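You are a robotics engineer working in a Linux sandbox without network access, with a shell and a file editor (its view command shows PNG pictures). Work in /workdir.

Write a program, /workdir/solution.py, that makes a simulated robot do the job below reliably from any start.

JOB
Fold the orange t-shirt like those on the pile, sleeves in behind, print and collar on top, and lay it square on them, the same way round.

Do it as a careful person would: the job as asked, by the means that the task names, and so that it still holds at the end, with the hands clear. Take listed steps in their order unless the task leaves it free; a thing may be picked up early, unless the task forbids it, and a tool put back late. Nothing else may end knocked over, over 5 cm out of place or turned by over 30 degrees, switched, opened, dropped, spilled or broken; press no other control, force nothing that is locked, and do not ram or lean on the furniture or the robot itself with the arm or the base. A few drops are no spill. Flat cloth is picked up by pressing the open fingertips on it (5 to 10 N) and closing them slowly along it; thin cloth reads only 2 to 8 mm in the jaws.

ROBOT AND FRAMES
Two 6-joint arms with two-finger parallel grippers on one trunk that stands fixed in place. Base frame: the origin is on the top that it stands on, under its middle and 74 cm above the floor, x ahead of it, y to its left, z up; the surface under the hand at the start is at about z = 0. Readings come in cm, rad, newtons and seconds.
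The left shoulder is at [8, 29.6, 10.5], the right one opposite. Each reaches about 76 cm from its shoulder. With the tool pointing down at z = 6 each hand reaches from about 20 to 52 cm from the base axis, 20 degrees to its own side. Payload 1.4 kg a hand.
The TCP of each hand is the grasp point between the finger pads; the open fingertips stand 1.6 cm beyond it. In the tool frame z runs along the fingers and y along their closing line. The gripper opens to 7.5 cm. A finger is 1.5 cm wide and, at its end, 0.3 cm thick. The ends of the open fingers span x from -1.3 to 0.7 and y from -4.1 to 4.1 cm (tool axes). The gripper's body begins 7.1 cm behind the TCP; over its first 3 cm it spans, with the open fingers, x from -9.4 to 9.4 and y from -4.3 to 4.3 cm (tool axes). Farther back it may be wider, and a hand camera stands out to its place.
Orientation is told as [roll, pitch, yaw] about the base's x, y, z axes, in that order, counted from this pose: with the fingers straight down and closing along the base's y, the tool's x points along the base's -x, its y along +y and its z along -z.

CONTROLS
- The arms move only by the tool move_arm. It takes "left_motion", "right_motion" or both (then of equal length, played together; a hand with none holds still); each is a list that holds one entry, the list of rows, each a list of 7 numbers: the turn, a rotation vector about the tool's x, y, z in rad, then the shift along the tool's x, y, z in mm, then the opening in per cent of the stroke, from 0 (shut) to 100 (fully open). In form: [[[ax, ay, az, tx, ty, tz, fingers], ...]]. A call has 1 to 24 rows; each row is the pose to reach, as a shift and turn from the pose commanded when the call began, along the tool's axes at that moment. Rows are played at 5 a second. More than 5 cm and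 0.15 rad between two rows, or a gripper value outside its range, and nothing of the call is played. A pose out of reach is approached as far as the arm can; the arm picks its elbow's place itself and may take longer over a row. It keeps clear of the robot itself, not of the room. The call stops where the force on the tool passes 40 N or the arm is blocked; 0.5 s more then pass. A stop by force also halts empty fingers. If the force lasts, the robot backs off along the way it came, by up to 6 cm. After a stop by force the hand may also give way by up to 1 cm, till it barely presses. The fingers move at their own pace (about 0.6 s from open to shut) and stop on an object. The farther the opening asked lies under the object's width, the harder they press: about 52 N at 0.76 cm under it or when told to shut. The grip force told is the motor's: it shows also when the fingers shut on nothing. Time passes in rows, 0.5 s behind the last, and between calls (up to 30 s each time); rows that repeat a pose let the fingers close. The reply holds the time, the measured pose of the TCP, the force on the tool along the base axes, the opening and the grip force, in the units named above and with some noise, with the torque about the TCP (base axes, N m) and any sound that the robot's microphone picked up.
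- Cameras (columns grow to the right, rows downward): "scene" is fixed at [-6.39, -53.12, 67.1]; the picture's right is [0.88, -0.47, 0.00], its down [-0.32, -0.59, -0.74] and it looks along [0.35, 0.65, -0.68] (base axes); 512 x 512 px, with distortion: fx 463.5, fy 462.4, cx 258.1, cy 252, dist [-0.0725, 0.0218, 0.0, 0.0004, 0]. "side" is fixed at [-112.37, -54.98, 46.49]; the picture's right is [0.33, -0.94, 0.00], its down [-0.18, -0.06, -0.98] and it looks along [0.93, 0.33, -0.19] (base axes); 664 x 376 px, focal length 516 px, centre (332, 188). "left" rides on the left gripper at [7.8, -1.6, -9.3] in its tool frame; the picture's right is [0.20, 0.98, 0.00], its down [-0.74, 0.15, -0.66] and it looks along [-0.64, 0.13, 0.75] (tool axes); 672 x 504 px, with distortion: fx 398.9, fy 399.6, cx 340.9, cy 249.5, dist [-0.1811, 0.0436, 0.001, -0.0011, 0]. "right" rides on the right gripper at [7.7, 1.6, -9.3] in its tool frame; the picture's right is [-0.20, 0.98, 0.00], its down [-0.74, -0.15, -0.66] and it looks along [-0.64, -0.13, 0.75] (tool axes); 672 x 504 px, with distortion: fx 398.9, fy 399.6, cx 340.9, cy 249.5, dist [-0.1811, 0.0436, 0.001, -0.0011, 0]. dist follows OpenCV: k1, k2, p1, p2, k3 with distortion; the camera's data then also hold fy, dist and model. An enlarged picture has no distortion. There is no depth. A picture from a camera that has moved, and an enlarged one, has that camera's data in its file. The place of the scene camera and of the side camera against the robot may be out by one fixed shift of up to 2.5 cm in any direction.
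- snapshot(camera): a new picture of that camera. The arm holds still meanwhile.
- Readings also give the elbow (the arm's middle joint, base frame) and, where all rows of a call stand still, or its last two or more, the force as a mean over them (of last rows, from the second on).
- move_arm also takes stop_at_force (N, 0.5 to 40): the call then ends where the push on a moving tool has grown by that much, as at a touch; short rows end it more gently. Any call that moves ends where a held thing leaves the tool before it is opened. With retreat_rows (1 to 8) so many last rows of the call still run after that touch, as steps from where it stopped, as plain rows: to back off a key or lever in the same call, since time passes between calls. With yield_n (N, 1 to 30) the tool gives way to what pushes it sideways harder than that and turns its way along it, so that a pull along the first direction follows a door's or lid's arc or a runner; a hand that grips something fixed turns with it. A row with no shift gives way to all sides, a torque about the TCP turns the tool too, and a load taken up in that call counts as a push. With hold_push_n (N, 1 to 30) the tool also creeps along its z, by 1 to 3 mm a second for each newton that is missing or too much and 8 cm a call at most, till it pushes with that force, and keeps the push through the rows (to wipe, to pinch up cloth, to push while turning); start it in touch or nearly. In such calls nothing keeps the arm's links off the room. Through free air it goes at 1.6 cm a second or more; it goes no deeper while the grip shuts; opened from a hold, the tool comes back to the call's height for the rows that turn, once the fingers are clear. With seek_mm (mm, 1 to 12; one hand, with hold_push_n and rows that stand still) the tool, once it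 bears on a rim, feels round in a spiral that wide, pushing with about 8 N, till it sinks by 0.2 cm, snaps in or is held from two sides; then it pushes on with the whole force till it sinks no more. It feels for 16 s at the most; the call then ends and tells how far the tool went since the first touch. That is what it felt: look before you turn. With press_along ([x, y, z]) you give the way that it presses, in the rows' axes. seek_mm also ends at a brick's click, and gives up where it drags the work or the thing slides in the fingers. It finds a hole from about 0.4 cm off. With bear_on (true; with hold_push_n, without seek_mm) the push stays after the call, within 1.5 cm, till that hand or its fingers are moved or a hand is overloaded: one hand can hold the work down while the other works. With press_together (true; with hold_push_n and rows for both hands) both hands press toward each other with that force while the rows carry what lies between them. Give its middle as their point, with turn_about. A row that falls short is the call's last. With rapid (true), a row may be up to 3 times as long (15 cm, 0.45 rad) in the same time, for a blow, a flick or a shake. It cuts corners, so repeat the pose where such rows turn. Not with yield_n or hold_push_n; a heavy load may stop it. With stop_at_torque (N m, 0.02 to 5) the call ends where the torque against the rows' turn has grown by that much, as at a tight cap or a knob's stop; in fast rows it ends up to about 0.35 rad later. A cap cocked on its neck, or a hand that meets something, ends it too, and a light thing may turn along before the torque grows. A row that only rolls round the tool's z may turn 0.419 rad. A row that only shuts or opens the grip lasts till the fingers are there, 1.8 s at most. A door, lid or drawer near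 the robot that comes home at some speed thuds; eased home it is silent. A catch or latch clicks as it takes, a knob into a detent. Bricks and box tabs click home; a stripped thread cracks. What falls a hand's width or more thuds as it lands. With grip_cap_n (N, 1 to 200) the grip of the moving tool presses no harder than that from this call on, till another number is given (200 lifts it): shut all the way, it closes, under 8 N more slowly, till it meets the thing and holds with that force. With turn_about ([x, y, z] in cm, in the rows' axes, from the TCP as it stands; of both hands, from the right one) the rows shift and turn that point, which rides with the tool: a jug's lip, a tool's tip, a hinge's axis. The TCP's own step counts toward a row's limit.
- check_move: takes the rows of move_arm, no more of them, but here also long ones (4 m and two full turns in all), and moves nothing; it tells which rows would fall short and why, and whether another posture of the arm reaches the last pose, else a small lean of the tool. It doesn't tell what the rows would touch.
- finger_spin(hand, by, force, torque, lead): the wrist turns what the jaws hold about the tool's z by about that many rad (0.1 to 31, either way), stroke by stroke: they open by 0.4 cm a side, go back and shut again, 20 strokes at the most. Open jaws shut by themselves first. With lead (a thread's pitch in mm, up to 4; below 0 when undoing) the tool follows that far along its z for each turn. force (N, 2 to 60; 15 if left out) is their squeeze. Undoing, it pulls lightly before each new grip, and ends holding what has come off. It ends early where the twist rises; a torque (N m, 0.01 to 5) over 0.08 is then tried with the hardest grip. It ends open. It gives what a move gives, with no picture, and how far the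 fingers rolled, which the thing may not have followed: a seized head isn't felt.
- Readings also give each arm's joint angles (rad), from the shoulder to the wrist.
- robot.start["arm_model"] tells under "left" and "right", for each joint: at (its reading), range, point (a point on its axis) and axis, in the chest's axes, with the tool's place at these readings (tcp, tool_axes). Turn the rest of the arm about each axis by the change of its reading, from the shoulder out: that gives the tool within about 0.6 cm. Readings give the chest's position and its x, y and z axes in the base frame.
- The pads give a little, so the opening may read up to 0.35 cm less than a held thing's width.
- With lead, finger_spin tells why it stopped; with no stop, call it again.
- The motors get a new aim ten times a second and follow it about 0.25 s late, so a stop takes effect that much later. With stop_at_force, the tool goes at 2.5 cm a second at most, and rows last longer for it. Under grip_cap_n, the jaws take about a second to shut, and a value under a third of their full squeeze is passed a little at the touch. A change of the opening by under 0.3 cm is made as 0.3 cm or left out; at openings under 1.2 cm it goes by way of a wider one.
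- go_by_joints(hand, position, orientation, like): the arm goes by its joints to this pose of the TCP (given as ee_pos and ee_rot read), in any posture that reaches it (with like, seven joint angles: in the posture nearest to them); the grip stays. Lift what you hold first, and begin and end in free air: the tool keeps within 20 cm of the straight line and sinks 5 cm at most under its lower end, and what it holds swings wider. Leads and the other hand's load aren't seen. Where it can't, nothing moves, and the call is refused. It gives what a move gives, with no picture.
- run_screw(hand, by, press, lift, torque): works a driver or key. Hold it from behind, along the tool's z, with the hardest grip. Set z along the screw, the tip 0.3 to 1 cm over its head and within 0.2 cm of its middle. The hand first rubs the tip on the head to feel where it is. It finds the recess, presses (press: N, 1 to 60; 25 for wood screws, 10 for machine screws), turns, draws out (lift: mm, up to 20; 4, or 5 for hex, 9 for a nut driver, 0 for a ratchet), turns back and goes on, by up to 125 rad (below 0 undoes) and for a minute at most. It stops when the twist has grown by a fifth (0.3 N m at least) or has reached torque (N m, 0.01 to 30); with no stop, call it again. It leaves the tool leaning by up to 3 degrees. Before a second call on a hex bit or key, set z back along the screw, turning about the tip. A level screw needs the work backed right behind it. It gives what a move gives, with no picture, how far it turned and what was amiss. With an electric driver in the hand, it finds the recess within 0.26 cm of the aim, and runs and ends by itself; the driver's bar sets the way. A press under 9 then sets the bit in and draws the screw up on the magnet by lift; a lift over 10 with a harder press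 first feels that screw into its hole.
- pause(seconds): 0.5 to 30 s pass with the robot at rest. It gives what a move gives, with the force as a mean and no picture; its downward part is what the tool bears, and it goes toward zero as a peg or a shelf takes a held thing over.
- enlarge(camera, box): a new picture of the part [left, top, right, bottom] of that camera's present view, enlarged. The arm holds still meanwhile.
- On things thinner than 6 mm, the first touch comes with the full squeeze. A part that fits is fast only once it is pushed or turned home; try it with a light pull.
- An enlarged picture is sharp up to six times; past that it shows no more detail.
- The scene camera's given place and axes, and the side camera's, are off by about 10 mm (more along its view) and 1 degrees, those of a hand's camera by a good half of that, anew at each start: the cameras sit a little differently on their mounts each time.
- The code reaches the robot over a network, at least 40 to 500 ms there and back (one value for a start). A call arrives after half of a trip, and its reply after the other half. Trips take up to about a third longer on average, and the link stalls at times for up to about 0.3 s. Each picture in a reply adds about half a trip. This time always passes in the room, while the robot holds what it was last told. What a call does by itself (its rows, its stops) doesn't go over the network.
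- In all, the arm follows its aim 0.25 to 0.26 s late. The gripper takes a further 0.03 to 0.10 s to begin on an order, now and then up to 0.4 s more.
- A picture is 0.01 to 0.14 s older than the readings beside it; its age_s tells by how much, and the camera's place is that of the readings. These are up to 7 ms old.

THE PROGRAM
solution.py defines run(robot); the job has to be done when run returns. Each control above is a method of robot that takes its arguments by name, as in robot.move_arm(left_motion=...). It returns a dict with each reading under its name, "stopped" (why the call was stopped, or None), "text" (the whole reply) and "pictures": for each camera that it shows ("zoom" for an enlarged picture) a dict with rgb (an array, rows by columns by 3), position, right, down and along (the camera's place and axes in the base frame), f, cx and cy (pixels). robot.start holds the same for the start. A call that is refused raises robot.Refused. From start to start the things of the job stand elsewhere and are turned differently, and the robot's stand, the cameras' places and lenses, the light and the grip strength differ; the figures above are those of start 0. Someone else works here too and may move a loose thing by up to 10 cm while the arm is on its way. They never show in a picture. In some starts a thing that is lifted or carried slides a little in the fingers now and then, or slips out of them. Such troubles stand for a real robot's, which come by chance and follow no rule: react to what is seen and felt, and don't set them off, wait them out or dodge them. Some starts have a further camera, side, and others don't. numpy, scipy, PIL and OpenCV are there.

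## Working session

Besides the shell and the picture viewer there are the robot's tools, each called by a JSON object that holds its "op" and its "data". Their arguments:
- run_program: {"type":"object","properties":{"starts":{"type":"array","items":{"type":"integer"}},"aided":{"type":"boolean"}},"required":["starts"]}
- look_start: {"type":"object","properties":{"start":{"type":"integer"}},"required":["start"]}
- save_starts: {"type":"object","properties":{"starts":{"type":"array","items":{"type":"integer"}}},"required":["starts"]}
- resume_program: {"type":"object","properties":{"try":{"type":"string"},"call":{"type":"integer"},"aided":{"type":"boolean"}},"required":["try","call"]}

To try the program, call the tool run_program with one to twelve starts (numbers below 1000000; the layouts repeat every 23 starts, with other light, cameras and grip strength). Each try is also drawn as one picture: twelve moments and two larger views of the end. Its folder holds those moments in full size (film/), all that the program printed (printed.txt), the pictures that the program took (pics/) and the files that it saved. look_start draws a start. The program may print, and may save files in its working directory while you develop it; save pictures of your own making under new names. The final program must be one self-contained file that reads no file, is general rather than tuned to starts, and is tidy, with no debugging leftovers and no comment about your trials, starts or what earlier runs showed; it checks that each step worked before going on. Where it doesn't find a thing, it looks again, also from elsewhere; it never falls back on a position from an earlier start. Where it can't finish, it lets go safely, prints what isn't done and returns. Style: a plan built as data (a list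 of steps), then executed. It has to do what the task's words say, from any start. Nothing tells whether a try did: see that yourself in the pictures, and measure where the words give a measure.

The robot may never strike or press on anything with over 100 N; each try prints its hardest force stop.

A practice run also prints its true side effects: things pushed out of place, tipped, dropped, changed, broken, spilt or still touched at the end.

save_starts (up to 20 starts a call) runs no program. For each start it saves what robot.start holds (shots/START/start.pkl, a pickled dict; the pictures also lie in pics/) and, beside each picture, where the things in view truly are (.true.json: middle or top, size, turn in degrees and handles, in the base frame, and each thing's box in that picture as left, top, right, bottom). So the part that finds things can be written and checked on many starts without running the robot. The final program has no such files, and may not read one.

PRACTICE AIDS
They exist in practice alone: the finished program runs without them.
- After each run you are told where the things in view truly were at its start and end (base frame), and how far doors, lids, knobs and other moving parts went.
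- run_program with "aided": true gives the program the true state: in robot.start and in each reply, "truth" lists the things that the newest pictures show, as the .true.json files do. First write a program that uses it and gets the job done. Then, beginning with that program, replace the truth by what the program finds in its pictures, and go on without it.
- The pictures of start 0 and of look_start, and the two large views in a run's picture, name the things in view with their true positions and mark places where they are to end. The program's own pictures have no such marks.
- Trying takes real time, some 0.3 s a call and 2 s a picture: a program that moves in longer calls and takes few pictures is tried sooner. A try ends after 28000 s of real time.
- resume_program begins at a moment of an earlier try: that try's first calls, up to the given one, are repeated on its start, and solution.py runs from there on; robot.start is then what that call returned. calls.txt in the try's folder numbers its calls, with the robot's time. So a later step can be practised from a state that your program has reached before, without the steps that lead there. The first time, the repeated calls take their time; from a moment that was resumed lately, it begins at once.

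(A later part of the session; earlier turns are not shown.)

```bash
cd /workdir && ls && wc -l src/*.py
```

```text
an1.py
cal0.py
dry.py
fake.py
k0.py
k1.py
lg.py
mont.py
pics
probe_samples.pkl
runs
sfm1.py
sfm2.py
sfm3.py
sfm4.py
sfm5.py
shots
solution.py
src
start0
t1.py
t2.py
tl.py
tr.py
tv.py
v
   72 src/base0.py
   34 src/dev.py
   22 src/e1.py
   49 src/e2.py
   95 src/e3.py
  147 src/e4.py
   78 src/kin0.py
   74 src/old_p3.py
  150 src/p1_body.py
  313 src/p2_motion.py
  115 src/p3_pictures.py
  135 src/p4_survey.py
  277 src/p5_eyes.py
 1561 total
```

```bash
cd /workdir && cat src/p1_body.py src/p2_motion.py
```

```text
"""Unfold a crumpled t-shirt, fold it like those on the pile and lay it on them."""
import itertools

import cv2
import numpy as np
from scipy import linalg, ndimage, optimize
from scipy.spatial.transform import Rotation

# ---------------------------------------------------------------- the robot's body
# Lengths are in cm, angles in rad. Joints: yaw, shoulder, elbow, wrist pitch, wrist yaw, roll.

HANDS = ("left", "right")
OTHER = {"left": "right", "right": "left"}
SIDE = {"left": 1.0, "right": -1.0}
ARM_BASE = {hand: np.array([6.0, 30.0 * SIDE[hand]]) for hand in HANDS}
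SHOULDER_OUT, SHOULDER_UP = 2.0, 10.5
UPPER_ARM, FOREARM, WRIST_LINK, FOREARM_BEND = 26.4, 25.22, 7.39, 0.2398
WRIST_IN_TOOL = np.array([-4.4, 0.0, -16.63])
JOINT_LOW = {"left": np.array([-3.019, -1.536, 0.035, -1.536, -1.45, -2.059]),
             "right": np.array([-2.583, -1.536, 0.035, -1.536, -1.45, -2.059])}
JOINT_HIGH = {"left": np.array([2.583, 2.059, 3.054, 1.536, 1.45, 2.059]),
              "right": np.array([3.019, 2.059, 3.054, 1.536, 1.45, 2.059])}
JOINT_STIFFNESS = np.array([80.0, 80.0, 80.0, 10.0, 10.0, 10.0])
JOINT_FRICTION = np.array([0.006, 0.008, 0.015, 0.014, 0.019, 0.022])
JOINT_DROOP = np.array([0.0, 0.006, -0.002, -0.003, 0.0, 0.0])
STROKE, FINGER_BEYOND = 7.5, 1.6
TOOL_DOWN = np.diag([-1.0, 1.0, -1.0])
UP = np.array([0.0, 0.0, 1.0])

# Balls that cover the hand: centre in the tool's axes, radius, share of the opening added to y.
HAND_BALLS = np.array([
    [-0.3, 0.3, 0.6, 1.0, 0.5], [-0.3, -0.3, 0.6, 1.0, -0.5],
    [-1.5, 1.0, -2.5, 1.8, 0.5], [-1.5, -1.0, -2.5, 1.8, -0.5],
    [-3.2, 1.3, -6.0, 2.6, 0.5], [-3.2, -1.3, -6.0, 2.6, -0.5],
    [-4.4, 0.0, -9.5, 4.8, 0.0], [-4.4, 0.0, -13.0, 3.5, 0.0], [-4.4, 0.0, -16.6, 3.8, 0.0],
    [-7.8, 1.3, -7.8, 2.0, 0.5], [-7.8, -1.3, -7.8, 2.0, -0.5],
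    [8.8, 0.0, -10.6, 3.4, 0.0], [3.0, 0.0, -11.3, 2.0, 0.0]])
WRIST_BALL = 8
ARM_RADII = np.array([4.0, 4.3, 3.8, 3.8, 4.2, 5.5, 5.5, 4.3, 4.3, 5.3, 6.0])
RADII = np.concatenate([HAND_BALLS[:, 3], ARM_RADII])
TRUNK_BALLS = np.array([[0, 0, 2, 5.6], [0, 0, 7, 4.8]]
                       + [[-0.37 * (z - 8), 0, z, 2.8] for z in range(12, 60, 4)]
                       + [[-19, 0, 62, 4.0], [-15, 0, 70, 8.0]], float)


def unit(v):
    return v / np.linalg.norm(v, axis=-1, keepdims=True)


def heading(angle):
    return np.stack([np.cos(angle), np.sin(angle)], -1)


def bearing(v):
    return np.arctan2(v[..., 1], v[..., 0])


def wrap(angle):
    return (angle + np.pi) % (2 * np.pi) - np.pi


def at_height(xy, z):
    xy = np.asarray(xy, float)[..., :2]
    return np.concatenate([xy, np.broadcast_to(z, xy.shape[:-1])[..., None]], -1)


def spin(axis, angle):
    """Rotation matrices about the x, y or z axis (0, 1, 2) for any array of angles."""
    angle = np.asarray(angle, float)
    i, j = (axis + 1) % 3, (axis + 2) % 3
    matrix = np.zeros(angle.shape + (3, 3))
    matrix[..., axis, axis] = 1.0
    matrix[..., i, i] = matrix[..., j, j] = np.cos(angle)
    matrix[..., j, i] = np.sin(angle)
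    matrix[..., i, j] = -np.sin(angle)
    return matrix


def angle_between(first, second):
    return np.arccos(np.clip(((first * second).sum((-1, -2)) - 1) / 2, -1, 1))


def joints_for(hand, position, axes):
    """The joint angles for a tool pose, and how far they stay from their limits."""
    wrist = np.asarray(position, float) + axes @ WRIST_IN_TOOL
    out = wrist[..., :2] - ARM_BASE[hand]
    yaw = bearing(out)
    local = spin(2, -yaw) @ axes
    pitch = np.arctan2(local[..., 0, 2], local[..., 2, 2]) % (2 * np.pi)
    swing = np.arcsin(np.clip(local[..., 1, 2], -1, 1))
    across = local[..., 0, :] * np.cos(pitch)[..., None] - local[..., 2, :] * np.sin(pitch)[..., None]
    roll = np.arctan2(-across[..., 1], across[..., 0])
    ahead = np.linalg.norm(out, axis=-1) - SHOULDER_OUT - WRIST_LINK * np.sin(pitch)
    above = wrist[..., 2] - SHOULDER_UP - WRIST_LINK * np.cos(pitch)
    stretch = (ahead ** 2 + above ** 2 - UPPER_ARM ** 2 - FOREARM ** 2) / (2 * UPPER_ARM * FOREARM)
    bend = np.arccos(np.clip(stretch, -1, 1))
    shoulder = np.arctan2(ahead, above) - np.arctan2(FOREARM * np.sin(bend),
                                                     UPPER_ARM + FOREARM * np.cos(bend))
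    elbow = bend + FOREARM_BEND
    joints = np.stack([yaw, shoulder, elbow, pitch - shoulder - elbow, swing, roll], -1)
    slack = np.minimum(joints - JOINT_LOW[hand], JOINT_HIGH[hand] - joints).min(-1)
    return joints, np.minimum(slack, 0.96 - stretch)


def arm_points(hand, joints):
    """The shoulder, elbow, both wrist joints, and the direction for a pitch in the arm's plane."""
    outward = at_height(heading(joints[..., 0]), 0.0)

    def along(pitch):
        return outward * np.sin(pitch)[..., None] + UP * np.cos(pitch)[..., None]

    pitches = np.cumsum(joints[..., 1:4], -1)
    shoulder = at_height(ARM_BASE[hand], SHOULDER_UP) + SHOULDER_OUT * outward
    elbow = shoulder + UPPER_ARM * along(pitches[..., 0])
    knuckle = elbow + FOREARM * along(pitches[..., 1] - FOREARM_BEND)
    return shoulder, elbow, knuckle, knuckle + WRIST_LINK * along(pitches[..., 2]), along


def pose_of(hand, joints):
    """The tool's position and axes for joint angles."""
    axes = (spin(2, joints[..., 0]) @ spin(1, joints[..., 1:4].sum(-1))
            @ spin(0, -joints[..., 4]) @ spin(2, joints[..., 5]))
    return arm_points(hand, joints)[3] - axes @ WRIST_IN_TOOL, axes


def balls_of(hand, joints, opening=STROKE):
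    """The centres of the balls (see RADII) that cover the hand and the arm."""
    position, axes = pose_of(hand, joints)
    local = HAND_BALLS[:, :3] + np.outer(HAND_BALLS[:, 4] * opening, [0, 1, 0])
    shoulder, elbow, knuckle, wrist, along = arm_points(hand, joints)
    crook = elbow + 6.0 * along(joints[..., 1:3].sum(-1) - np.pi / 2)
    arm = [wrist + 5.5 * along(joints[..., 1:4].sum(-1) - np.pi / 2)]
    arm += [knuckle + (crook - knuckle) * share for share in (0, 0.25, 0.5, 0.75, 1)]
    arm += [elbow + (shoulder - elbow) * share for share in (0, 0.33, 0.66, 1)]
    arm += [shoulder * 0 + at_height(ARM_BASE[hand], 3.0)]
    return np.concatenate([position[..., None, :] + local @ np.swapaxes(axes, -1, -2),
                           np.stack(arm, -2)], -2)


def gap(balls, radii, others, other_radii):
    """The smallest distance between two sets of balls."""
    square = ((balls ** 2).sum(-1)[..., :, None] + (others ** 2).sum(-1)[..., None, :]
              - 2 * balls @ np.swapaxes(others, -1, -2))
    return (np.sqrt(np.maximum(square, 0)) - radii[:, None] - other_radii).min((-1, -2))


def push_offset(hand, joints, force):
    """How far the soft joints have to be commanded past their place to push with a force (N)."""
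    steps = pose_of(hand, joints + 1e-4 * np.eye(6))[0] - pose_of(hand, joints)[0]
    return steps @ force / 1e-4 / 100 / JOINT_STIFFNESS


# ---------------------------------------------------------------- moving

class Failure(Exception):
    """A step did not work."""


class Room:
    """What the arms have to keep clear of: the table, the wall and the pile."""

    def __init__(self):
        self.walls = []
        self.edges = []
        self.pile = None

    def wall_distance(self, points):
        distance = np.full(np.shape(points)[:-1], 99.0)
        for normal, offset in self.walls:
            distance = np.minimum(distance, offset - points[..., :2] @ normal)
        return distance

    def clearance(self, points):
        """How far points on the table are from the wall, the edges and what stands on it."""
        distances = [self.wall_distance(points), np.linalg.norm(points, axis=-1) - 5.5]
        distances += [offset + 2.0 - points @ normal for normal, offset in self.edges]
        distances += [np.linalg.norm(points - base, axis=-1) - 5.0 for base in ARM_BASE.values()]
        if self.pile:
            distances.append(self.pile.distance(points))
        return np.minimum.reduce(distances)

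    def strain(self, hand, points):
        """Roughly, by how many cm points on the table lie outside a hand's easy reach."""
        out = points - ARM_BASE[hand]
        reach = np.linalg.norm(out, axis=-1)
        share = np.clip(-out @ ARM_BASE[hand] / (reach ** 2 + 1), 0, 1)
        pole = np.linalg.norm(ARM_BASE[hand] + share[..., None] * out, axis=-1)
        return sum(np.maximum(value, 0) for value in (
            19 - reach, reach - 62, 0.1 * (reach - 48), 13 - pole, 9 - self.wall_distance(points)))

    def crowding(self, balls, floor=None, margin=0.0):
        """By how many cm an arm comes nearer to things than it should."""
        hand, fingers = slice(0, len(HAND_BALLS)), 4
        heights = balls[..., 2] - RADII
        if self.pile:
            heights = heights - self.pile.top * (self.pile.distance(balls[..., :2]) < 0.7 * RADII)
        near = [2.5 - (self.wall_distance(balls) - RADII)[..., :-2].min(-1),
                1.5 - gap(balls[..., :-3, :], RADII[:-3], TRUNK_BALLS[:, :3], TRUNK_BALLS[:, 3]),
                1.5 - gap(balls[..., hand, :], RADII[hand], balls[..., -5:, :], RADII[-5:]),
                1.5 - heights[..., fingers:-1].min(-1),
                7.0 - ((balls[..., WRIST_BALL, :2] - balls[..., -1, :2])
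                       * unit(balls[..., -2, :2] - balls[..., -1, :2])).sum(-1)]
        if floor is not None:
            near.append(floor - heights[..., hand].min(-1))
        return np.maximum(np.maximum.reduce(near) + margin, 0)


def arms_crowding(balls, others, margin=0.0):
    return np.maximum(2.0 + margin - gap(balls, RADII, others, RADII), 0)


def passable(crowding, limit):
    """Whether a way is nowhere more crowded than a limit, or than its ends are."""
    return crowding.max() <= max(limit, crowding[0] + 0.3, crowding[-1] + 0.3)


TRAVEL_WEIGHTS = np.array([1.5, 1.2, 1.0, 0.8, 0.8, 0.7])
DRAWN_IN = np.array([-0.7, 1.9, 1.2, 0.0])
PARKINGS = np.array([[yaw, *bends, 0.0, 0.0] for yaw in np.arange(-2.2, 2.3, 0.2)
                     for bends in ((-0.3, 1.6, 1.3), (-0.7, 1.9, 1.3), (-0.6, 1.3, 1.2))])
WRIST_CHOICES = np.array([
    spin(1, np.pi - np.radians(pitch)) @ spin(0, np.radians(swing)) @ spin(2, np.radians(roll))
    for pitch in range(-40, 150, 8) for swing in range(-72, 73, 12) for roll in range(-120, 121, 12)])


class Arms:
    """Plans the arms' ways in joint angles and plays them as rows."""

    def __init__(self, robot, room):
        self.robot, self.room = robot, room
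        self.reading = robot.start
        self.random = np.random.default_rng(0)
        self.command, self.joints, self.lead, self.bias = {}, {}, {}, {}
        self.misread = dict.fromkeys(HANDS, np.zeros(6))
        self.opening = {hand: self.width(hand) if self.reading[hand + "_finger_force"] < 5 else 0.0
                        for hand in HANDS}
        for hand in HANDS:
            self.take_over(hand)

    def width(self, hand):
        return self.reading[hand + "_width"]

    def read_pose(self, hand):
        turn = Rotation.from_euler("xyz", self.reading[hand + "_ee_rot"]).as_matrix()
        return np.array(self.reading[hand + "_ee_pos"]), turn @ TOOL_DOWN

    def measured_joints(self, hand):
        return joints_for(hand, *self.read_pose(hand))[0] + self.misread[hand]

    def measured(self, hand):
        return pose_of(hand, self.measured_joints(hand))

    def pose(self, hand):
        return pose_of(hand, self.joints[hand])

    def balls(self, hand):
        return balls_of(hand, self.joints[hand], self.opening[hand])

    def take_over(self, hand):
        """Go on from the measured pose, as the robot does at the start and after a stop."""
        self.command[hand] = self.read_pose(hand)
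        self.joints[hand] = self.measured_joints(hand)
        self.lead[hand], self.bias[hand] = np.zeros(6), np.zeros(6)

    def play(self, ways, speed=20.0, openings=None, rest=0, rows=1):
        """Go through lists of joint angles together, at most at `speed` cm/s."""
        openings = openings or {}
        legs = max([len(way) for way in ways.values()] + [1])
        ways = {hand: np.array([self.joints[hand]] + list(ways.get(hand, [self.joints[hand]] * legs)))
                for hand in HANDS if hand in ways or hand in openings}
        fine = np.linspace(0, legs, 12 * legs + 1)

        def between(way, places):
            return np.stack([np.interp(places, np.arange(legs + 1), angles) for angles in way.T], -1)

        effort = np.full(len(fine) - 1, 1e-6)
        for hand, way in ways.items():
            positions, axes = pose_of(hand, between(way, fine))
            effort = np.maximum.reduce([effort,
                                        np.linalg.norm(np.diff(positions, axis=0), axis=1) * 5 / speed,
                                        angle_between(axes[1:], axes[:-1]) / np.clip(speed / 110, 0.1, 0.3)])
        clock = np.concatenate([[0], np.cumsum(effort)])
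        count = max(int(np.ceil(clock[-1])), rows)
        places = np.interp(np.linspace(0, clock[-1], count + 1)[1:], clock, fine)
        places = np.concatenate([places, [legs] * rest])
        shares = np.minimum(np.arange(1, count + rest + 1) / count, 1)
        self.send({hand: between(way, places) for hand, way in ways.items()},
                  {hand: self.opening[hand] + shares * (openings.get(hand, self.opening[hand])
                                                        - self.opening[hand]) for hand in ways})

    def send(self, joint_rows, opening_rows):
        """Play rows of joint angles, each aimed ahead by what the joints' friction holds back."""
        for first in range(0, len(next(iter(joint_rows.values()))), 24):
            motions, rapid = {}, False
            for hand in joint_rows:
                origin, frame = self.command[hand]
                rows = []
                for joints, opening in zip(joint_rows[hand][first:first + 24],
                                           opening_rows[hand][first:first + 24]):
                    self.lead[hand] = np.clip(self.lead[hand] + 1.5 * (joints - self.joints[hand]),
                                              -JOINT_FRICTION, JOINT_FRICTION)
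                    aim = np.clip(joints + self.lead[hand] + self.bias[hand] + JOINT_DROOP - self.misread[hand],
                                  JOINT_LOW[hand] + 0.02, JOINT_HIGH[hand] - 0.02)
                    position, axes = pose_of(hand, aim)
                    rapid |= bool(np.linalg.norm(position - self.command[hand][0]) > 4.8
                                  or angle_between(axes, self.command[hand][1]) > 0.145)
                    self.joints[hand], self.opening[hand] = joints, float(opening)
                    self.command[hand] = position, axes
                    rows.append([*Rotation.from_matrix(frame.T @ axes).as_rotvec().tolist(),
                                 *(10 * frame.T @ (position - origin)).tolist(),
                                 float(np.clip(100 * opening / STROKE, 0, 100))])
                motions[hand + "_motion"] = [rows]
            self.reading = self.robot.move_arm(**motions, **({"rapid": True} if rapid else {}))
            if self.reading["stopped"] or "out of reach" in self.reading["text"]:
                reason = self.reading["stopped"] or "a pose was out of reach"
                for hand in joint_rows:
                    self.settle(hand)
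                raise Failure(reason)

    def settle(self, hand):
        """After a call that ended early, command the pose that the hand is in."""
        self.take_over(hand)
        try:
            self.reading = self.robot.go_by_joints(hand=hand, position=list(self.reading[hand + "_ee_pos"]),
                                                   orientation=list(self.reading[hand + "_ee_rot"]))
        except self.robot.Refused:
            pass

    def trim(self, hands, tolerance=0.3):
        """Take out what the soft joints have stayed short of their aim."""
        hands = [hand for hand in hands
                 if np.linalg.norm(self.measured(hand)[0] - self.pose(hand)[0]) > tolerance]
        for hand in hands:
            error = np.clip(self.joints[hand] - self.measured_joints(hand), -0.08, 0.08)
            self.bias[hand] = self.bias[hand] + error
            self.lead[hand] = np.where(error * np.sign(self.lead[hand]) < -0.006,
                                       -0.4 * self.lead[hand], self.lead[hand])
        if hands:
            self.play({hand: [self.joints[hand]] for hand in hands})

    def curves(self, hand, goal, floor, spread):
        """Smooth ways to joint angles that keep clear of the room, as (cost, way, balls), the best first."""
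        start, share = self.joints[hand], np.linspace(0, 1, 33)[:, None]
        guides = np.tile(start + np.array([[1 / 3], [2 / 3]]) * (goal - start), (150, 1, 1))
        guides[1::3, :, 1:5] += self.random.uniform(0.3, 1.5, (50, 1, 1)) * (DRAWN_IN - guides[1::3, :, 1:5])
        noise = self.random.normal(size=(150, 1, 6)) + 0.6 * self.random.normal(size=(150, 2, 6))
        guides += noise * np.linspace(0, spread, 150)[:, None, None]
        ways = ((1 - share) ** 3 * start + share ** 3 * goal
                + 3 * share * (1 - share) * ((1 - share) * guides[:, :1] + share * guides[:, 1:]))
        ways = np.clip(ways, np.minimum.reduce([JOINT_LOW[hand] + [0.1, 0.1, 0.5, 0.1, 0.1, 0.1], start, goal]),
                       np.maximum.reduce([JOINT_HIGH[hand] - 0.1, start, goal]))
        balls = balls_of(hand, ways)
        tips = balls[..., :2, :].mean(-2)
        low = np.minimum.reduce([end[2] - 2.0 + 0.7 * np.linalg.norm((tips - end)[..., :2], axis=-1)
                                 for end in tips[0, [0, -1]]])
        crowding = self.room.crowding(balls, np.minimum(floor, low) - 2.0, 2.0)
        cost = np.linalg.norm(np.diff(ways, axis=1) * TRAVEL_WEIGHTS, axis=-1).sum(-1) + 0.3 * crowding.sum(-1)
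        return [(cost[i], ways[i], balls[i]) for i in np.argsort(cost) if passable(crowding[i], 2.3)]

    def travel(self, goals, openings=None, floor=9.0, speed=28.0):
        """Move to joint angles by ways that clear the room and the other arm."""
        for spread in (0.7, 1.2, 1.8):
            choices = [self.curves(hand, goals[hand], floor, spread)[:150 if len(goals) == 1 else 12] if hand in goals
                       else [(0.0, None, self.balls(hand))] for hand in HANDS]
            pairs = [(left, right, arms_crowding(left[2], right[2], 2.0)) for left, right in itertools.product(*choices)]
            pairs = [pair for pair in pairs if passable(pair[2], 2.0)]
            if pairs:
                pair = min(pairs, key=lambda pair: pair[0][0] + pair[1][0] + 0.3 * pair[2].sum())
                return self.play({hand: way[1][1:] for hand, way in zip(HANDS, pair) if hand in goals}, speed, openings)
        if len(goals) == 1:
            raise Failure("there is no clear way for the arm")
        first = max(HANDS, key=lambda hand: gap(balls_of(hand, goals[hand]), RADII, self.balls(OTHER[hand]), RADII))
        self.make_way(OTHER[first], balls_of(first, np.linspace(self.joints[first], goals[first], 5)[1:]), RADII)
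        for hand in (first, OTHER[first]):
            self.travel({hand: goals[hand]}, openings and {hand: openings[hand]}, floor, speed)

    def make_way(self, hand, balls, radii, room=4.0):
        """Draw an idle arm back, if it is near balls that stand for the other's work."""
        balls, radii = balls.reshape(-1, 3), np.broadcast_to(radii, balls.shape[:-1]).ravel()
        if gap(self.balls(hand), RADII, balls, radii) < room:
            parked = balls_of(hand, PARKINGS)
            cost = (2.0 * self.room.crowding(parked, margin=2.0) + 3.0 * (SIDE[hand] * PARKINGS[:, 0] < -1.3) + np.maximum(room + 5.0 - gap(parked, RADII, balls, radii), 0)
                    + 3.0 * arms_crowding(parked, self.balls(OTHER[hand]))
                    + np.linalg.norm((PARKINGS - self.joints[hand]) * TRAVEL_WEIGHTS, axis=1))
            self.travel({hand: PARKINGS[cost.argmin()]})

    def postures(self, hand, position, wish, keep=120):
        """Joint angles that put the TCP at a position, with their cost against a wished-for turn."""
        choices = np.concatenate([[wish], spin(2, bearing(position[:2] - ARM_BASE[hand])) @ WRIST_CHOICES,
                                  Rotation.from_rotvec(self.random.normal(size=(150, 3)) * 0.12).as_matrix() @ wish])
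        joints, slack = joints_for(hand, position, choices)
        joints, choices = joints[slack > 0.08], choices[slack > 0.08]
        if not len(joints):
            raise Failure(f"the {hand} hand does not reach {position.round()}")
        change = choices @ wish.T
        twist = np.arctan2(change[:, 1, 0] - change[:, 0, 1], change[:, 0, 0] + change[:, 1, 1])
        cost = angle_between(choices, wish) ** 2 + 0.7 * twist ** 2
        best = np.argsort(cost)[:3 * keep]
        crowding = self.room.crowding(balls_of(hand, joints[best], self.opening[hand]))
        if (crowding == 0).sum() < keep / 4:
            best = np.argsort(cost)[:20 * keep]
            crowding = self.room.crowding(balls_of(hand, joints[best], self.opening[hand]))
        cost = cost[best] + 1.5 * crowding
        order = np.argsort(cost)[:keep]
        return joints[best[order]], cost[order]

    def route(self, paths, starts=None):
        """Joint angles along paths of (position, wished-for axes), and how crowded they get."""
        starts = starts or self.joints
        points = {hand: [pose_of(hand, starts[hand])] + list(path) for hand, path in paths.items()}
        stages = {hand: [] for hand in paths}
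        for leg in range(len(next(iter(paths.values())))):
            count = int(max(np.linalg.norm(way[leg + 1][0] - way[leg][0]) for way in points.values()) / 9) + 1
            for hand, way in points.items():
                (here, axes), (there, wish) = way[leg], way[leg + 1]
                turn = Rotation.from_matrix(axes.T @ wish).as_rotvec()
                stages[hand] += [self.postures(hand, here + (there - here) * share,
                                               axes @ Rotation.from_rotvec(turn * share).as_matrix())
                                 for share in np.arange(1, count + 1) / count]
        ways = {}
        for hand in list(paths) + list(paths)[:len(paths) - 1]:
            other = OTHER[hand]
            previous, total, links = starts[hand][None], np.zeros(1), []
            for index, (joints, cost) in enumerate(stages[hand]):
                if other in ways or other not in paths:
                    others = balls_of(other, ways[other][index], 0.0) if other in ways else self.balls(other)
                    cost = cost + 1.5 * arms_crowding(balls_of(hand, joints, self.opening[hand]), others)
                sums = total + 2.0 * (((joints[:, None] - previous) * TRAVEL_WEIGHTS) ** 2).sum(-1)
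                links.append(sums.argmin(1))
                previous, total = joints, sums.min(1) + cost
            choice, way = total.argmin(), []
            for (joints, _), link in zip(stages[hand][::-1], links[::-1]):
                way.append(joints[choice])
                choice = link[choice]
            ways[hand] = np.array(way[::-1])
        balls = {hand: balls_of(hand, ways[hand], 0.0) if hand in ways else self.balls(hand) for hand in HANDS}
        crowding = max([self.room.crowding(balls[hand]).max() for hand in ways]
                       + [arms_crowding(balls["left"], balls["right"]).max()])
        return ways, crowding

    def carry(self, paths, speed=20.0, **options):
        """Move the TCPs along straight legs, the tools turned as near to the wishes as they can be."""
        ways, crowding = self.route(paths)
        if crowding > 2.5:
            raise Failure("there is no room for the arms on that way")
        self.play(ways, speed, **options)

    def pinch_postures(self, hand, point, closing, slack=0.3, height=0.0):
        """Joint angles that set both fingertips down at a point, closing along a bearing."""
        turns, leans = np.meshgrid(np.linspace(-slack, slack, 2 * int(slack / 0.15) + 1),
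                                   np.radians(np.arange(-48, 49, 6)))
        turns, leans = np.tile(turns.ravel(), 2), np.tile(leans.ravel(), 2)
        yaws = closing + turns + np.repeat([-np.pi / 2, np.pi / 2], len(turns) // 2)
        axes = spin(2, yaws) @ spin(1, leans) @ TOOL_DOWN
        positions = at_height(point, height) - FINGER_BEYOND * axes[:, :, 2]
        joints, room = joints_for(hand, positions, axes)
        above, room_above = joints_for(hand, positions + 4.0 * UP, axes)
        good = (room > 0.1) & (room_above > 0.07)
        joints, above = joints[good], above[good]
        cost = (2.0 * leans[good] ** 2 + 0.4 * (turns[good] / max(slack, 0.1)) ** 2 + 0.05 * joints[:, 5] ** 2
                + 1.5 * self.room.crowding(balls_of(hand, joints, 5.0)))
        order = np.argsort(cost)[:25]
        return joints[order], above[order], cost[order]
```

```bash
cd /workdir && cat src/p3_pictures.py src/p4_survey.py
```

```text
# ---------------------------------------------------------------- pictures

def gripper_outline(hand):
    """Where the open gripper stands in its camera's picture, in units of the focal length."""
    outline = np.array([[-0.30, -0.23], [-0.19, -0.21], [-0.31, 0.46], [0.13, 0.40], [0.19, -0.11],
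                        [0.33, -0.13], [0.72, 0.36], [0.86, 0.70], [0.86, 1.3], [-0.90, 1.3],
                        [-0.95, 0.33], [-0.50, -0.03]])
    return outline * [SIDE[hand], 1.0]


def inside(polygon, points):
    """Which of the points lie in a polygon."""
    result = np.zeros(points.shape[:-1], bool)
    x, y = points[..., 0], points[..., 1]
    for (x0, y0), (x1, y1) in zip(polygon, np.roll(polygon, 1, 0)):
        if y0 != y1:
            result ^= ((y0 > y) != (y1 > y)) & (x < x0 + (y - y0) * (x1 - x0) / (y1 - y0))
    return result


def disc(radius):
    return cv2.getStructuringElement(cv2.MORPH_ELLIPSE, (2 * int(radius) + 1,) * 2)


def grown(mask, radius):
    return cv2.dilate(mask.astype(np.uint8), disc(radius)) > 0


def shrunk(mask, radius):
    return cv2.erode(mask.astype(np.uint8), disc(radius)) > 0


def blobs(mask, smallest):
    """The connected parts of a mask that have so many cells, the largest first."""
    labels, _ = ndimage.label(mask)
    sizes = np.bincount(labels.ravel())[1:]
    return [labels == index + 1 for index in np.argsort(-sizes) if sizes[index] >= smallest]


class Grid:
    """A square of cells on the table: rows along x, columns along y."""

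    def __init__(self, centre, radius, cell):
        self.cell, self.corner = cell, np.asarray(centre, float)[:2] - radius
        steps = np.arange(0, 2 * radius, cell)
        self.points = self.corner + np.stack(np.meshgrid(steps, steps, indexing="ij"), -1)

    def read(self, field, points):
        places = np.moveaxis((np.asarray(points)[..., :2] - self.corner) / self.cell, -1, 0)
        return ndimage.map_coordinates(field, places.reshape(2, -1), order=1,
                                       mode="nearest").reshape(places.shape[1:])


class View:
    """A picture, where it was taken from, and what in it is cloth and what is robot."""

    def __init__(self, picture, camera, joints):
        self.rgb, self.camera, self.joints = picture["rgb"], camera, joints
        self.place = np.array(picture["position"], float)
        self.frame = np.stack([picture["right"], picture["down"], picture["along"]], 1)
        self.focal = np.array([picture["f"], picture.get("fy", picture["f"])])
        self.middle = np.array([picture["cx"], picture["cy"]])
        self.lens = np.array(picture.get("dist", np.zeros(5)), float)

    def straighten(self, pixels):
        """Pixels as directions in the camera's axes, at a depth of one."""
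        bent = flat = (pixels - self.middle) / self.focal
        for _ in range(12):
            flat = flat + bent - self.bend(flat)
        return at_height(flat, 1.0)

    def bend(self, flat):
        square = np.minimum((flat ** 2).sum(-1, keepdims=True), 3.0)
        k1, k2, p1, p2 = self.lens[:4]
        return flat * (1 + k1 * square + k2 * square ** 2 + 2 * (flat @ [p2, p1])[..., None]) + square * [p2, p1]

    def pixels(self, points):
        seen = (points - self.place) @ self.frame
        return self.bend(seen[..., :2] / np.maximum(seen[..., 2:], 1e-2)) * self.focal + self.middle

    def rays(self, pixels):
        return unit(self.straighten(pixels)) @ self.frame.T

    def sort_pixels(self, balls, radii):
        """Tell cloth, table and wall apart, leaving out the robot, which is given as balls."""
        rows, columns = self.rgb.shape[:2]
        flat = self.straighten(np.stack(np.meshgrid(np.arange(1.5, columns, 4), np.arange(1.5, rows, 4)), -1))
        rays, toward = unit(flat) @ self.frame.T, balls - self.place

        def full(mask):
            return cv2.resize(mask.astype(np.uint8), (columns, rows), interpolation=cv2.INTER_NEAREST) > 0

        robot = full((rays @ toward.T > np.sqrt(np.maximum((toward ** 2).sum(1) - radii ** 2, 1.0))).any(-1))
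        red, green, blue = np.moveaxis(cv2.GaussianBlur(self.rgb.astype(np.float32), (0, 0), 1.0) + 2, -1, 0)
        orange = (red > 1.55 * green) & (red > 1.9 * blue) & (red > blue + 22)
        light = np.percentile(green[~orange][::7], 85) if (~orange).any() else 255.0
        if self.camera in HANDS:
            fingers = inside(gripper_outline(self.camera), flat[..., :2])
            fingers = full(shrunk(fingers, 7)) | grown(full(grown(fingers, 8)) & (red < np.where(orange, 0.25, 0.55) * light), 4)
            robot, orange = robot | fingers, orange & ~fingers
        self.cloth = grown(shrunk(orange, 1), 1)
        self.clear = ~robot | self.cloth
        self.green, self.warmth = green, np.log(np.sqrt(red * green) / blue)

    def from_above(self, image, grid, height=0.0):
        """An image of this picture's size as it falls on a level plane."""
        pixels = np.clip(self.pixels(at_height(grid.points, height)), -9, 9999).astype(np.float32)
        return cv2.remap(image.astype(np.float32), pixels, None, cv2.INTER_LINEAR)

    def steepness(self, grid):
        """How far this view can be trusted for each cell: the more, the steeper and nearer it is."""
        distance = np.linalg.norm(at_height(grid.points, 0.0) - self.place, axis=-1)
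        return (self.place[2] / distance) ** 4 * 50 / distance


# ---------------------------------------------------------------- what the pictures tell of the room

def best_line(points, votes, angles):
    """The line, as (normal, offset), that has the largest sum of votes beyond it, and that sum."""
    best = (None, 0.0)
    for normal in heading(angles):
        along = points @ normal
        beyond = np.bincount((2 * np.maximum(along, 0)).astype(int), votes, 40)[::-1].cumsum()[::-1]
        index = 8 + beyond[8:].argmax()
        if beyond[index] > best[1]:
            best = (normal, index / 2), beyond[index]
    return best


def find_table(views):
    """The wall, which is of a warmer colour than the table, and the table's other edges."""
    grid = Grid((15, 0), 90, 1.0)
    table, wall, seen = np.zeros((3,) + grid.points.shape[:2])
    home = np.linalg.norm(grid.points - [18, -8], axis=-1) < 42
    for camera in {view.camera for view in views}:
        weight, green, warmth = np.swapaxes([
            [(view.from_above(view.clear & ~grown(ndimage.binary_fill_holes(view.cloth), 12), grid) > 0.9)
             * view.steepness(grid) ** 0.4, view.from_above(view.green, grid), view.from_above(view.warmth, grid)]
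            for view in views if view.camera == camera], 0, 1)
        sample = home & (weight > 0)
        if sample.sum() > 20:
            bright = green > 0.55 * np.percentile(green[sample], 70)
            warm = np.clip((warmth - np.percentile(warmth[sample & bright], 30) - 0.05) / 0.06, 0, 1)
            table += (weight * bright * (1 - warm)).sum(0)
            wall += (weight * bright * warm).sum(0)
            seen += weight.sum(0)
    known = (seen > 0) & (np.linalg.norm(grid.points - [15, 0], axis=-1) < 90)
    points, table, wall, seen = grid.points[known], table[known], wall[known], seen[known]
    line, support = best_line(points, wall - table, np.radians(np.arange(-120, 121)))
    if support < 30:
        return [], []
    edges = [best_line(points, (seen - 2 * table) * (points @ line[0] < line[1]),
                       bearing(line[0]) + np.radians(turn + np.arange(-2, 3))) for turn in (90, 180, 270)]
    return [line], [edge for edge, support in edges if support > 15]


def skew(v):
    return np.cross(v[..., None, :], -np.eye(3))


def feature_tracks(views):
    """Spots of the scene that three or more views show: their directions by spot and view."""
    sift, equalize = cv2.SIFT_create(900, contrastThreshold=0.02), cv2.createCLAHE(2.0, (4, 4))
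    spots = []
    for view in views:
        grey = equalize.apply(cv2.GaussianBlur(np.ascontiguousarray(view.rgb[..., 0]), (0, 0), 0.8))
        keys, codes = sift.detectAndCompute(grey, (grown(view.cloth, 12) & shrunk(view.clear, 6)).astype(np.uint8))
        pixels = np.array([key.pt for key in keys]).reshape(-1, 2)
        codes = np.zeros((0, 128)) if codes is None else np.sqrt(codes / codes.sum(1, keepdims=True))
        rays = view.rays(pixels)
        spots.append((view.straighten(pixels)[:, :2], codes,
                      view.place + rays * (3.0 - view.place[2]) / np.minimum(rays[:, 2:], -0.01)))
    pairs = []
    for (i, (flat, codes, ground)), (j, (flat_j, codes_j, ground_j)) in itertools.combinations(enumerate(spots), 2):
        if min(len(flat), len(flat_j)) < 10:
            continue
        unlike = np.sqrt(np.abs(2 - 2 * codes @ codes_j.T))
        unlike[np.linalg.norm(ground[:, None] - ground_j, axis=-1) > 10] = 1.0
        mate, nearest = unlike.argmin(1), np.partition(unlike, 1, axis=1)
        own = np.flatnonzero((nearest[:, 0] < np.minimum(0.85 * nearest[:, 1], 0.45))
                             & (unlike.argmin(0)[mate] == np.arange(len(mate))))
        if len(own) >= 10:
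            agree = cv2.findHomography(flat[own], flat_j[mate[own]], cv2.RANSAC, 0.025)[1].ravel() > 0
            if agree.sum() >= 9:
                pairs.append([((i, a), (j, mate[a])) for a in own[agree]])
    tracks = {}
    for first, second in itertools.chain(*sorted(pairs, key=len, reverse=True)):
        track, other = (tracks.setdefault(key, dict([key])) for key in (first, second))
        if not track.keys() & other.keys():
            track.update(other)
            tracks.update(dict.fromkeys(other.items(), track))
    tracks = [track for track in {id(track): track for track in tracks.values()}.values() if len(track) > 2]
    directions, seen = np.zeros((len(tracks), len(views), 2)), np.zeros((len(tracks), len(views)), bool)
    points = np.zeros((len(tracks), 3))
    for row, track in enumerate(tracks):
        for i, a in track.items():
            directions[row, i], seen[row, i] = spots[i][0][a], True
            points[row] += spots[i][2][a] / len(track)
    return directions, seen, points


ERROR_SPREAD = np.array([0.02, 0.008, 0.008, 0.045, 0.035, 0.035, 0.55, 0.35, 0.55, 0.007, 0.007, 0.007])
VIEW_SPREAD = np.array([0.1, 0.1, 0.1, 0.003, 0.003, 0.003])


def find_errors(views):
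    """Bundle adjustment: for each hand, by how much its joints and its camera's mount are misread.

    Also tells how ill the views fit that: about one if all is well."""
    directions, seen, points = feature_tracks(views)
    if len(points) < 20:
        return dict.fromkeys(HANDS, np.zeros(12)), np.inf
    effect = np.zeros((len(views), 6, 2, 12))
    for index, view in enumerate(views):
        joints, columns = view.joints[view.camera], effect[index, :, HANDS.index(view.camera)]
        position, axes = pose_of(view.camera, joints)
        positions, turned = pose_of(view.camera, joints + 1e-4 * np.eye(6))
        turns = Rotation.from_matrix(turned @ axes.T).as_rotvec()
        columns[:, :6] = np.c_[positions - position + np.cross(turns, view.place - position), turns].T / 1e-4
        columns[:3, 6:9] = columns[3:, 9:] = axes
    effect, variance = effect.reshape(-1, 24), np.tile(ERROR_SPREAD, 2) ** 2
    prior = np.linalg.inv(effect * variance @ effect.T + np.diag(np.tile(VIEW_SPREAD, len(views)) ** 2))
    shifts = np.zeros((len(views), 6))
    for noise in np.geomspace(0.08, 0.003, 22):
        frames = Rotation.from_rotvec(shifts[:, 3:]).as_matrix() @ [view.frame for view in views]
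        toward = points[:, None] - [view.place for view in views] - shifts[:, :3]
        local = np.einsum("tvi,vij->tvj", toward, frames)
        flat = local[..., :2] / local[..., 2:]
        miss = flat - directions
        weight = seen / np.sqrt(noise ** 2 + (miss ** 2).sum(-1))
        by_point = np.swapaxes(frames[..., :2] - frames[..., 2:] * flat[:, :, None], -1, -2)
        by_point *= (weight / local[..., 2])[..., None, None]
        by_view = np.concatenate([-by_point, by_point @ skew(toward)], -1)
        miss *= weight[..., None]
        inverse = np.linalg.inv(np.einsum("tvki,tvkj->tij", by_point, by_point) + 0.01 * np.eye(3))
        link = np.einsum("tvki,tvkj->tvij", by_view, by_point).reshape(len(points), -1, 3)
        pull = np.einsum("tvki,tvk->ti", by_point, miss)
        matrix = (linalg.block_diag(*np.einsum("tvki,tvkj->vij", by_view, by_view))
                  - np.tensordot(link @ inverse, link, ([0, 2], [0, 2])))
        slope = np.einsum("tvki,tvk->vi", by_view, miss).ravel() - np.einsum("tij,tj->i", link @ inverse, pull)
        step = -np.linalg.solve(matrix + prior, slope + prior @ shifts.ravel())
        shifts += step.reshape(-1, 6)
        points -= np.clip(np.einsum("tij,tj->ti", inverse, pull + step @ link), -3, 3)
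    errors = variance * (effect.T @ prior @ shifts.ravel())
    fitted = (seen & (np.linalg.norm(flat - directions, axis=-1) < 0.006)).sum(0) >= 12
    if min(sum(fit for fit, view in zip(fitted, views) if view.camera == hand) for hand in HANDS) < 4:
        return dict(zip(HANDS, errors.reshape(2, 12))), np.inf
    return dict(zip(HANDS, errors.reshape(2, 12))), shifts.ravel() @ prior @ shifts.ravel() / (4 * fitted.sum())
```

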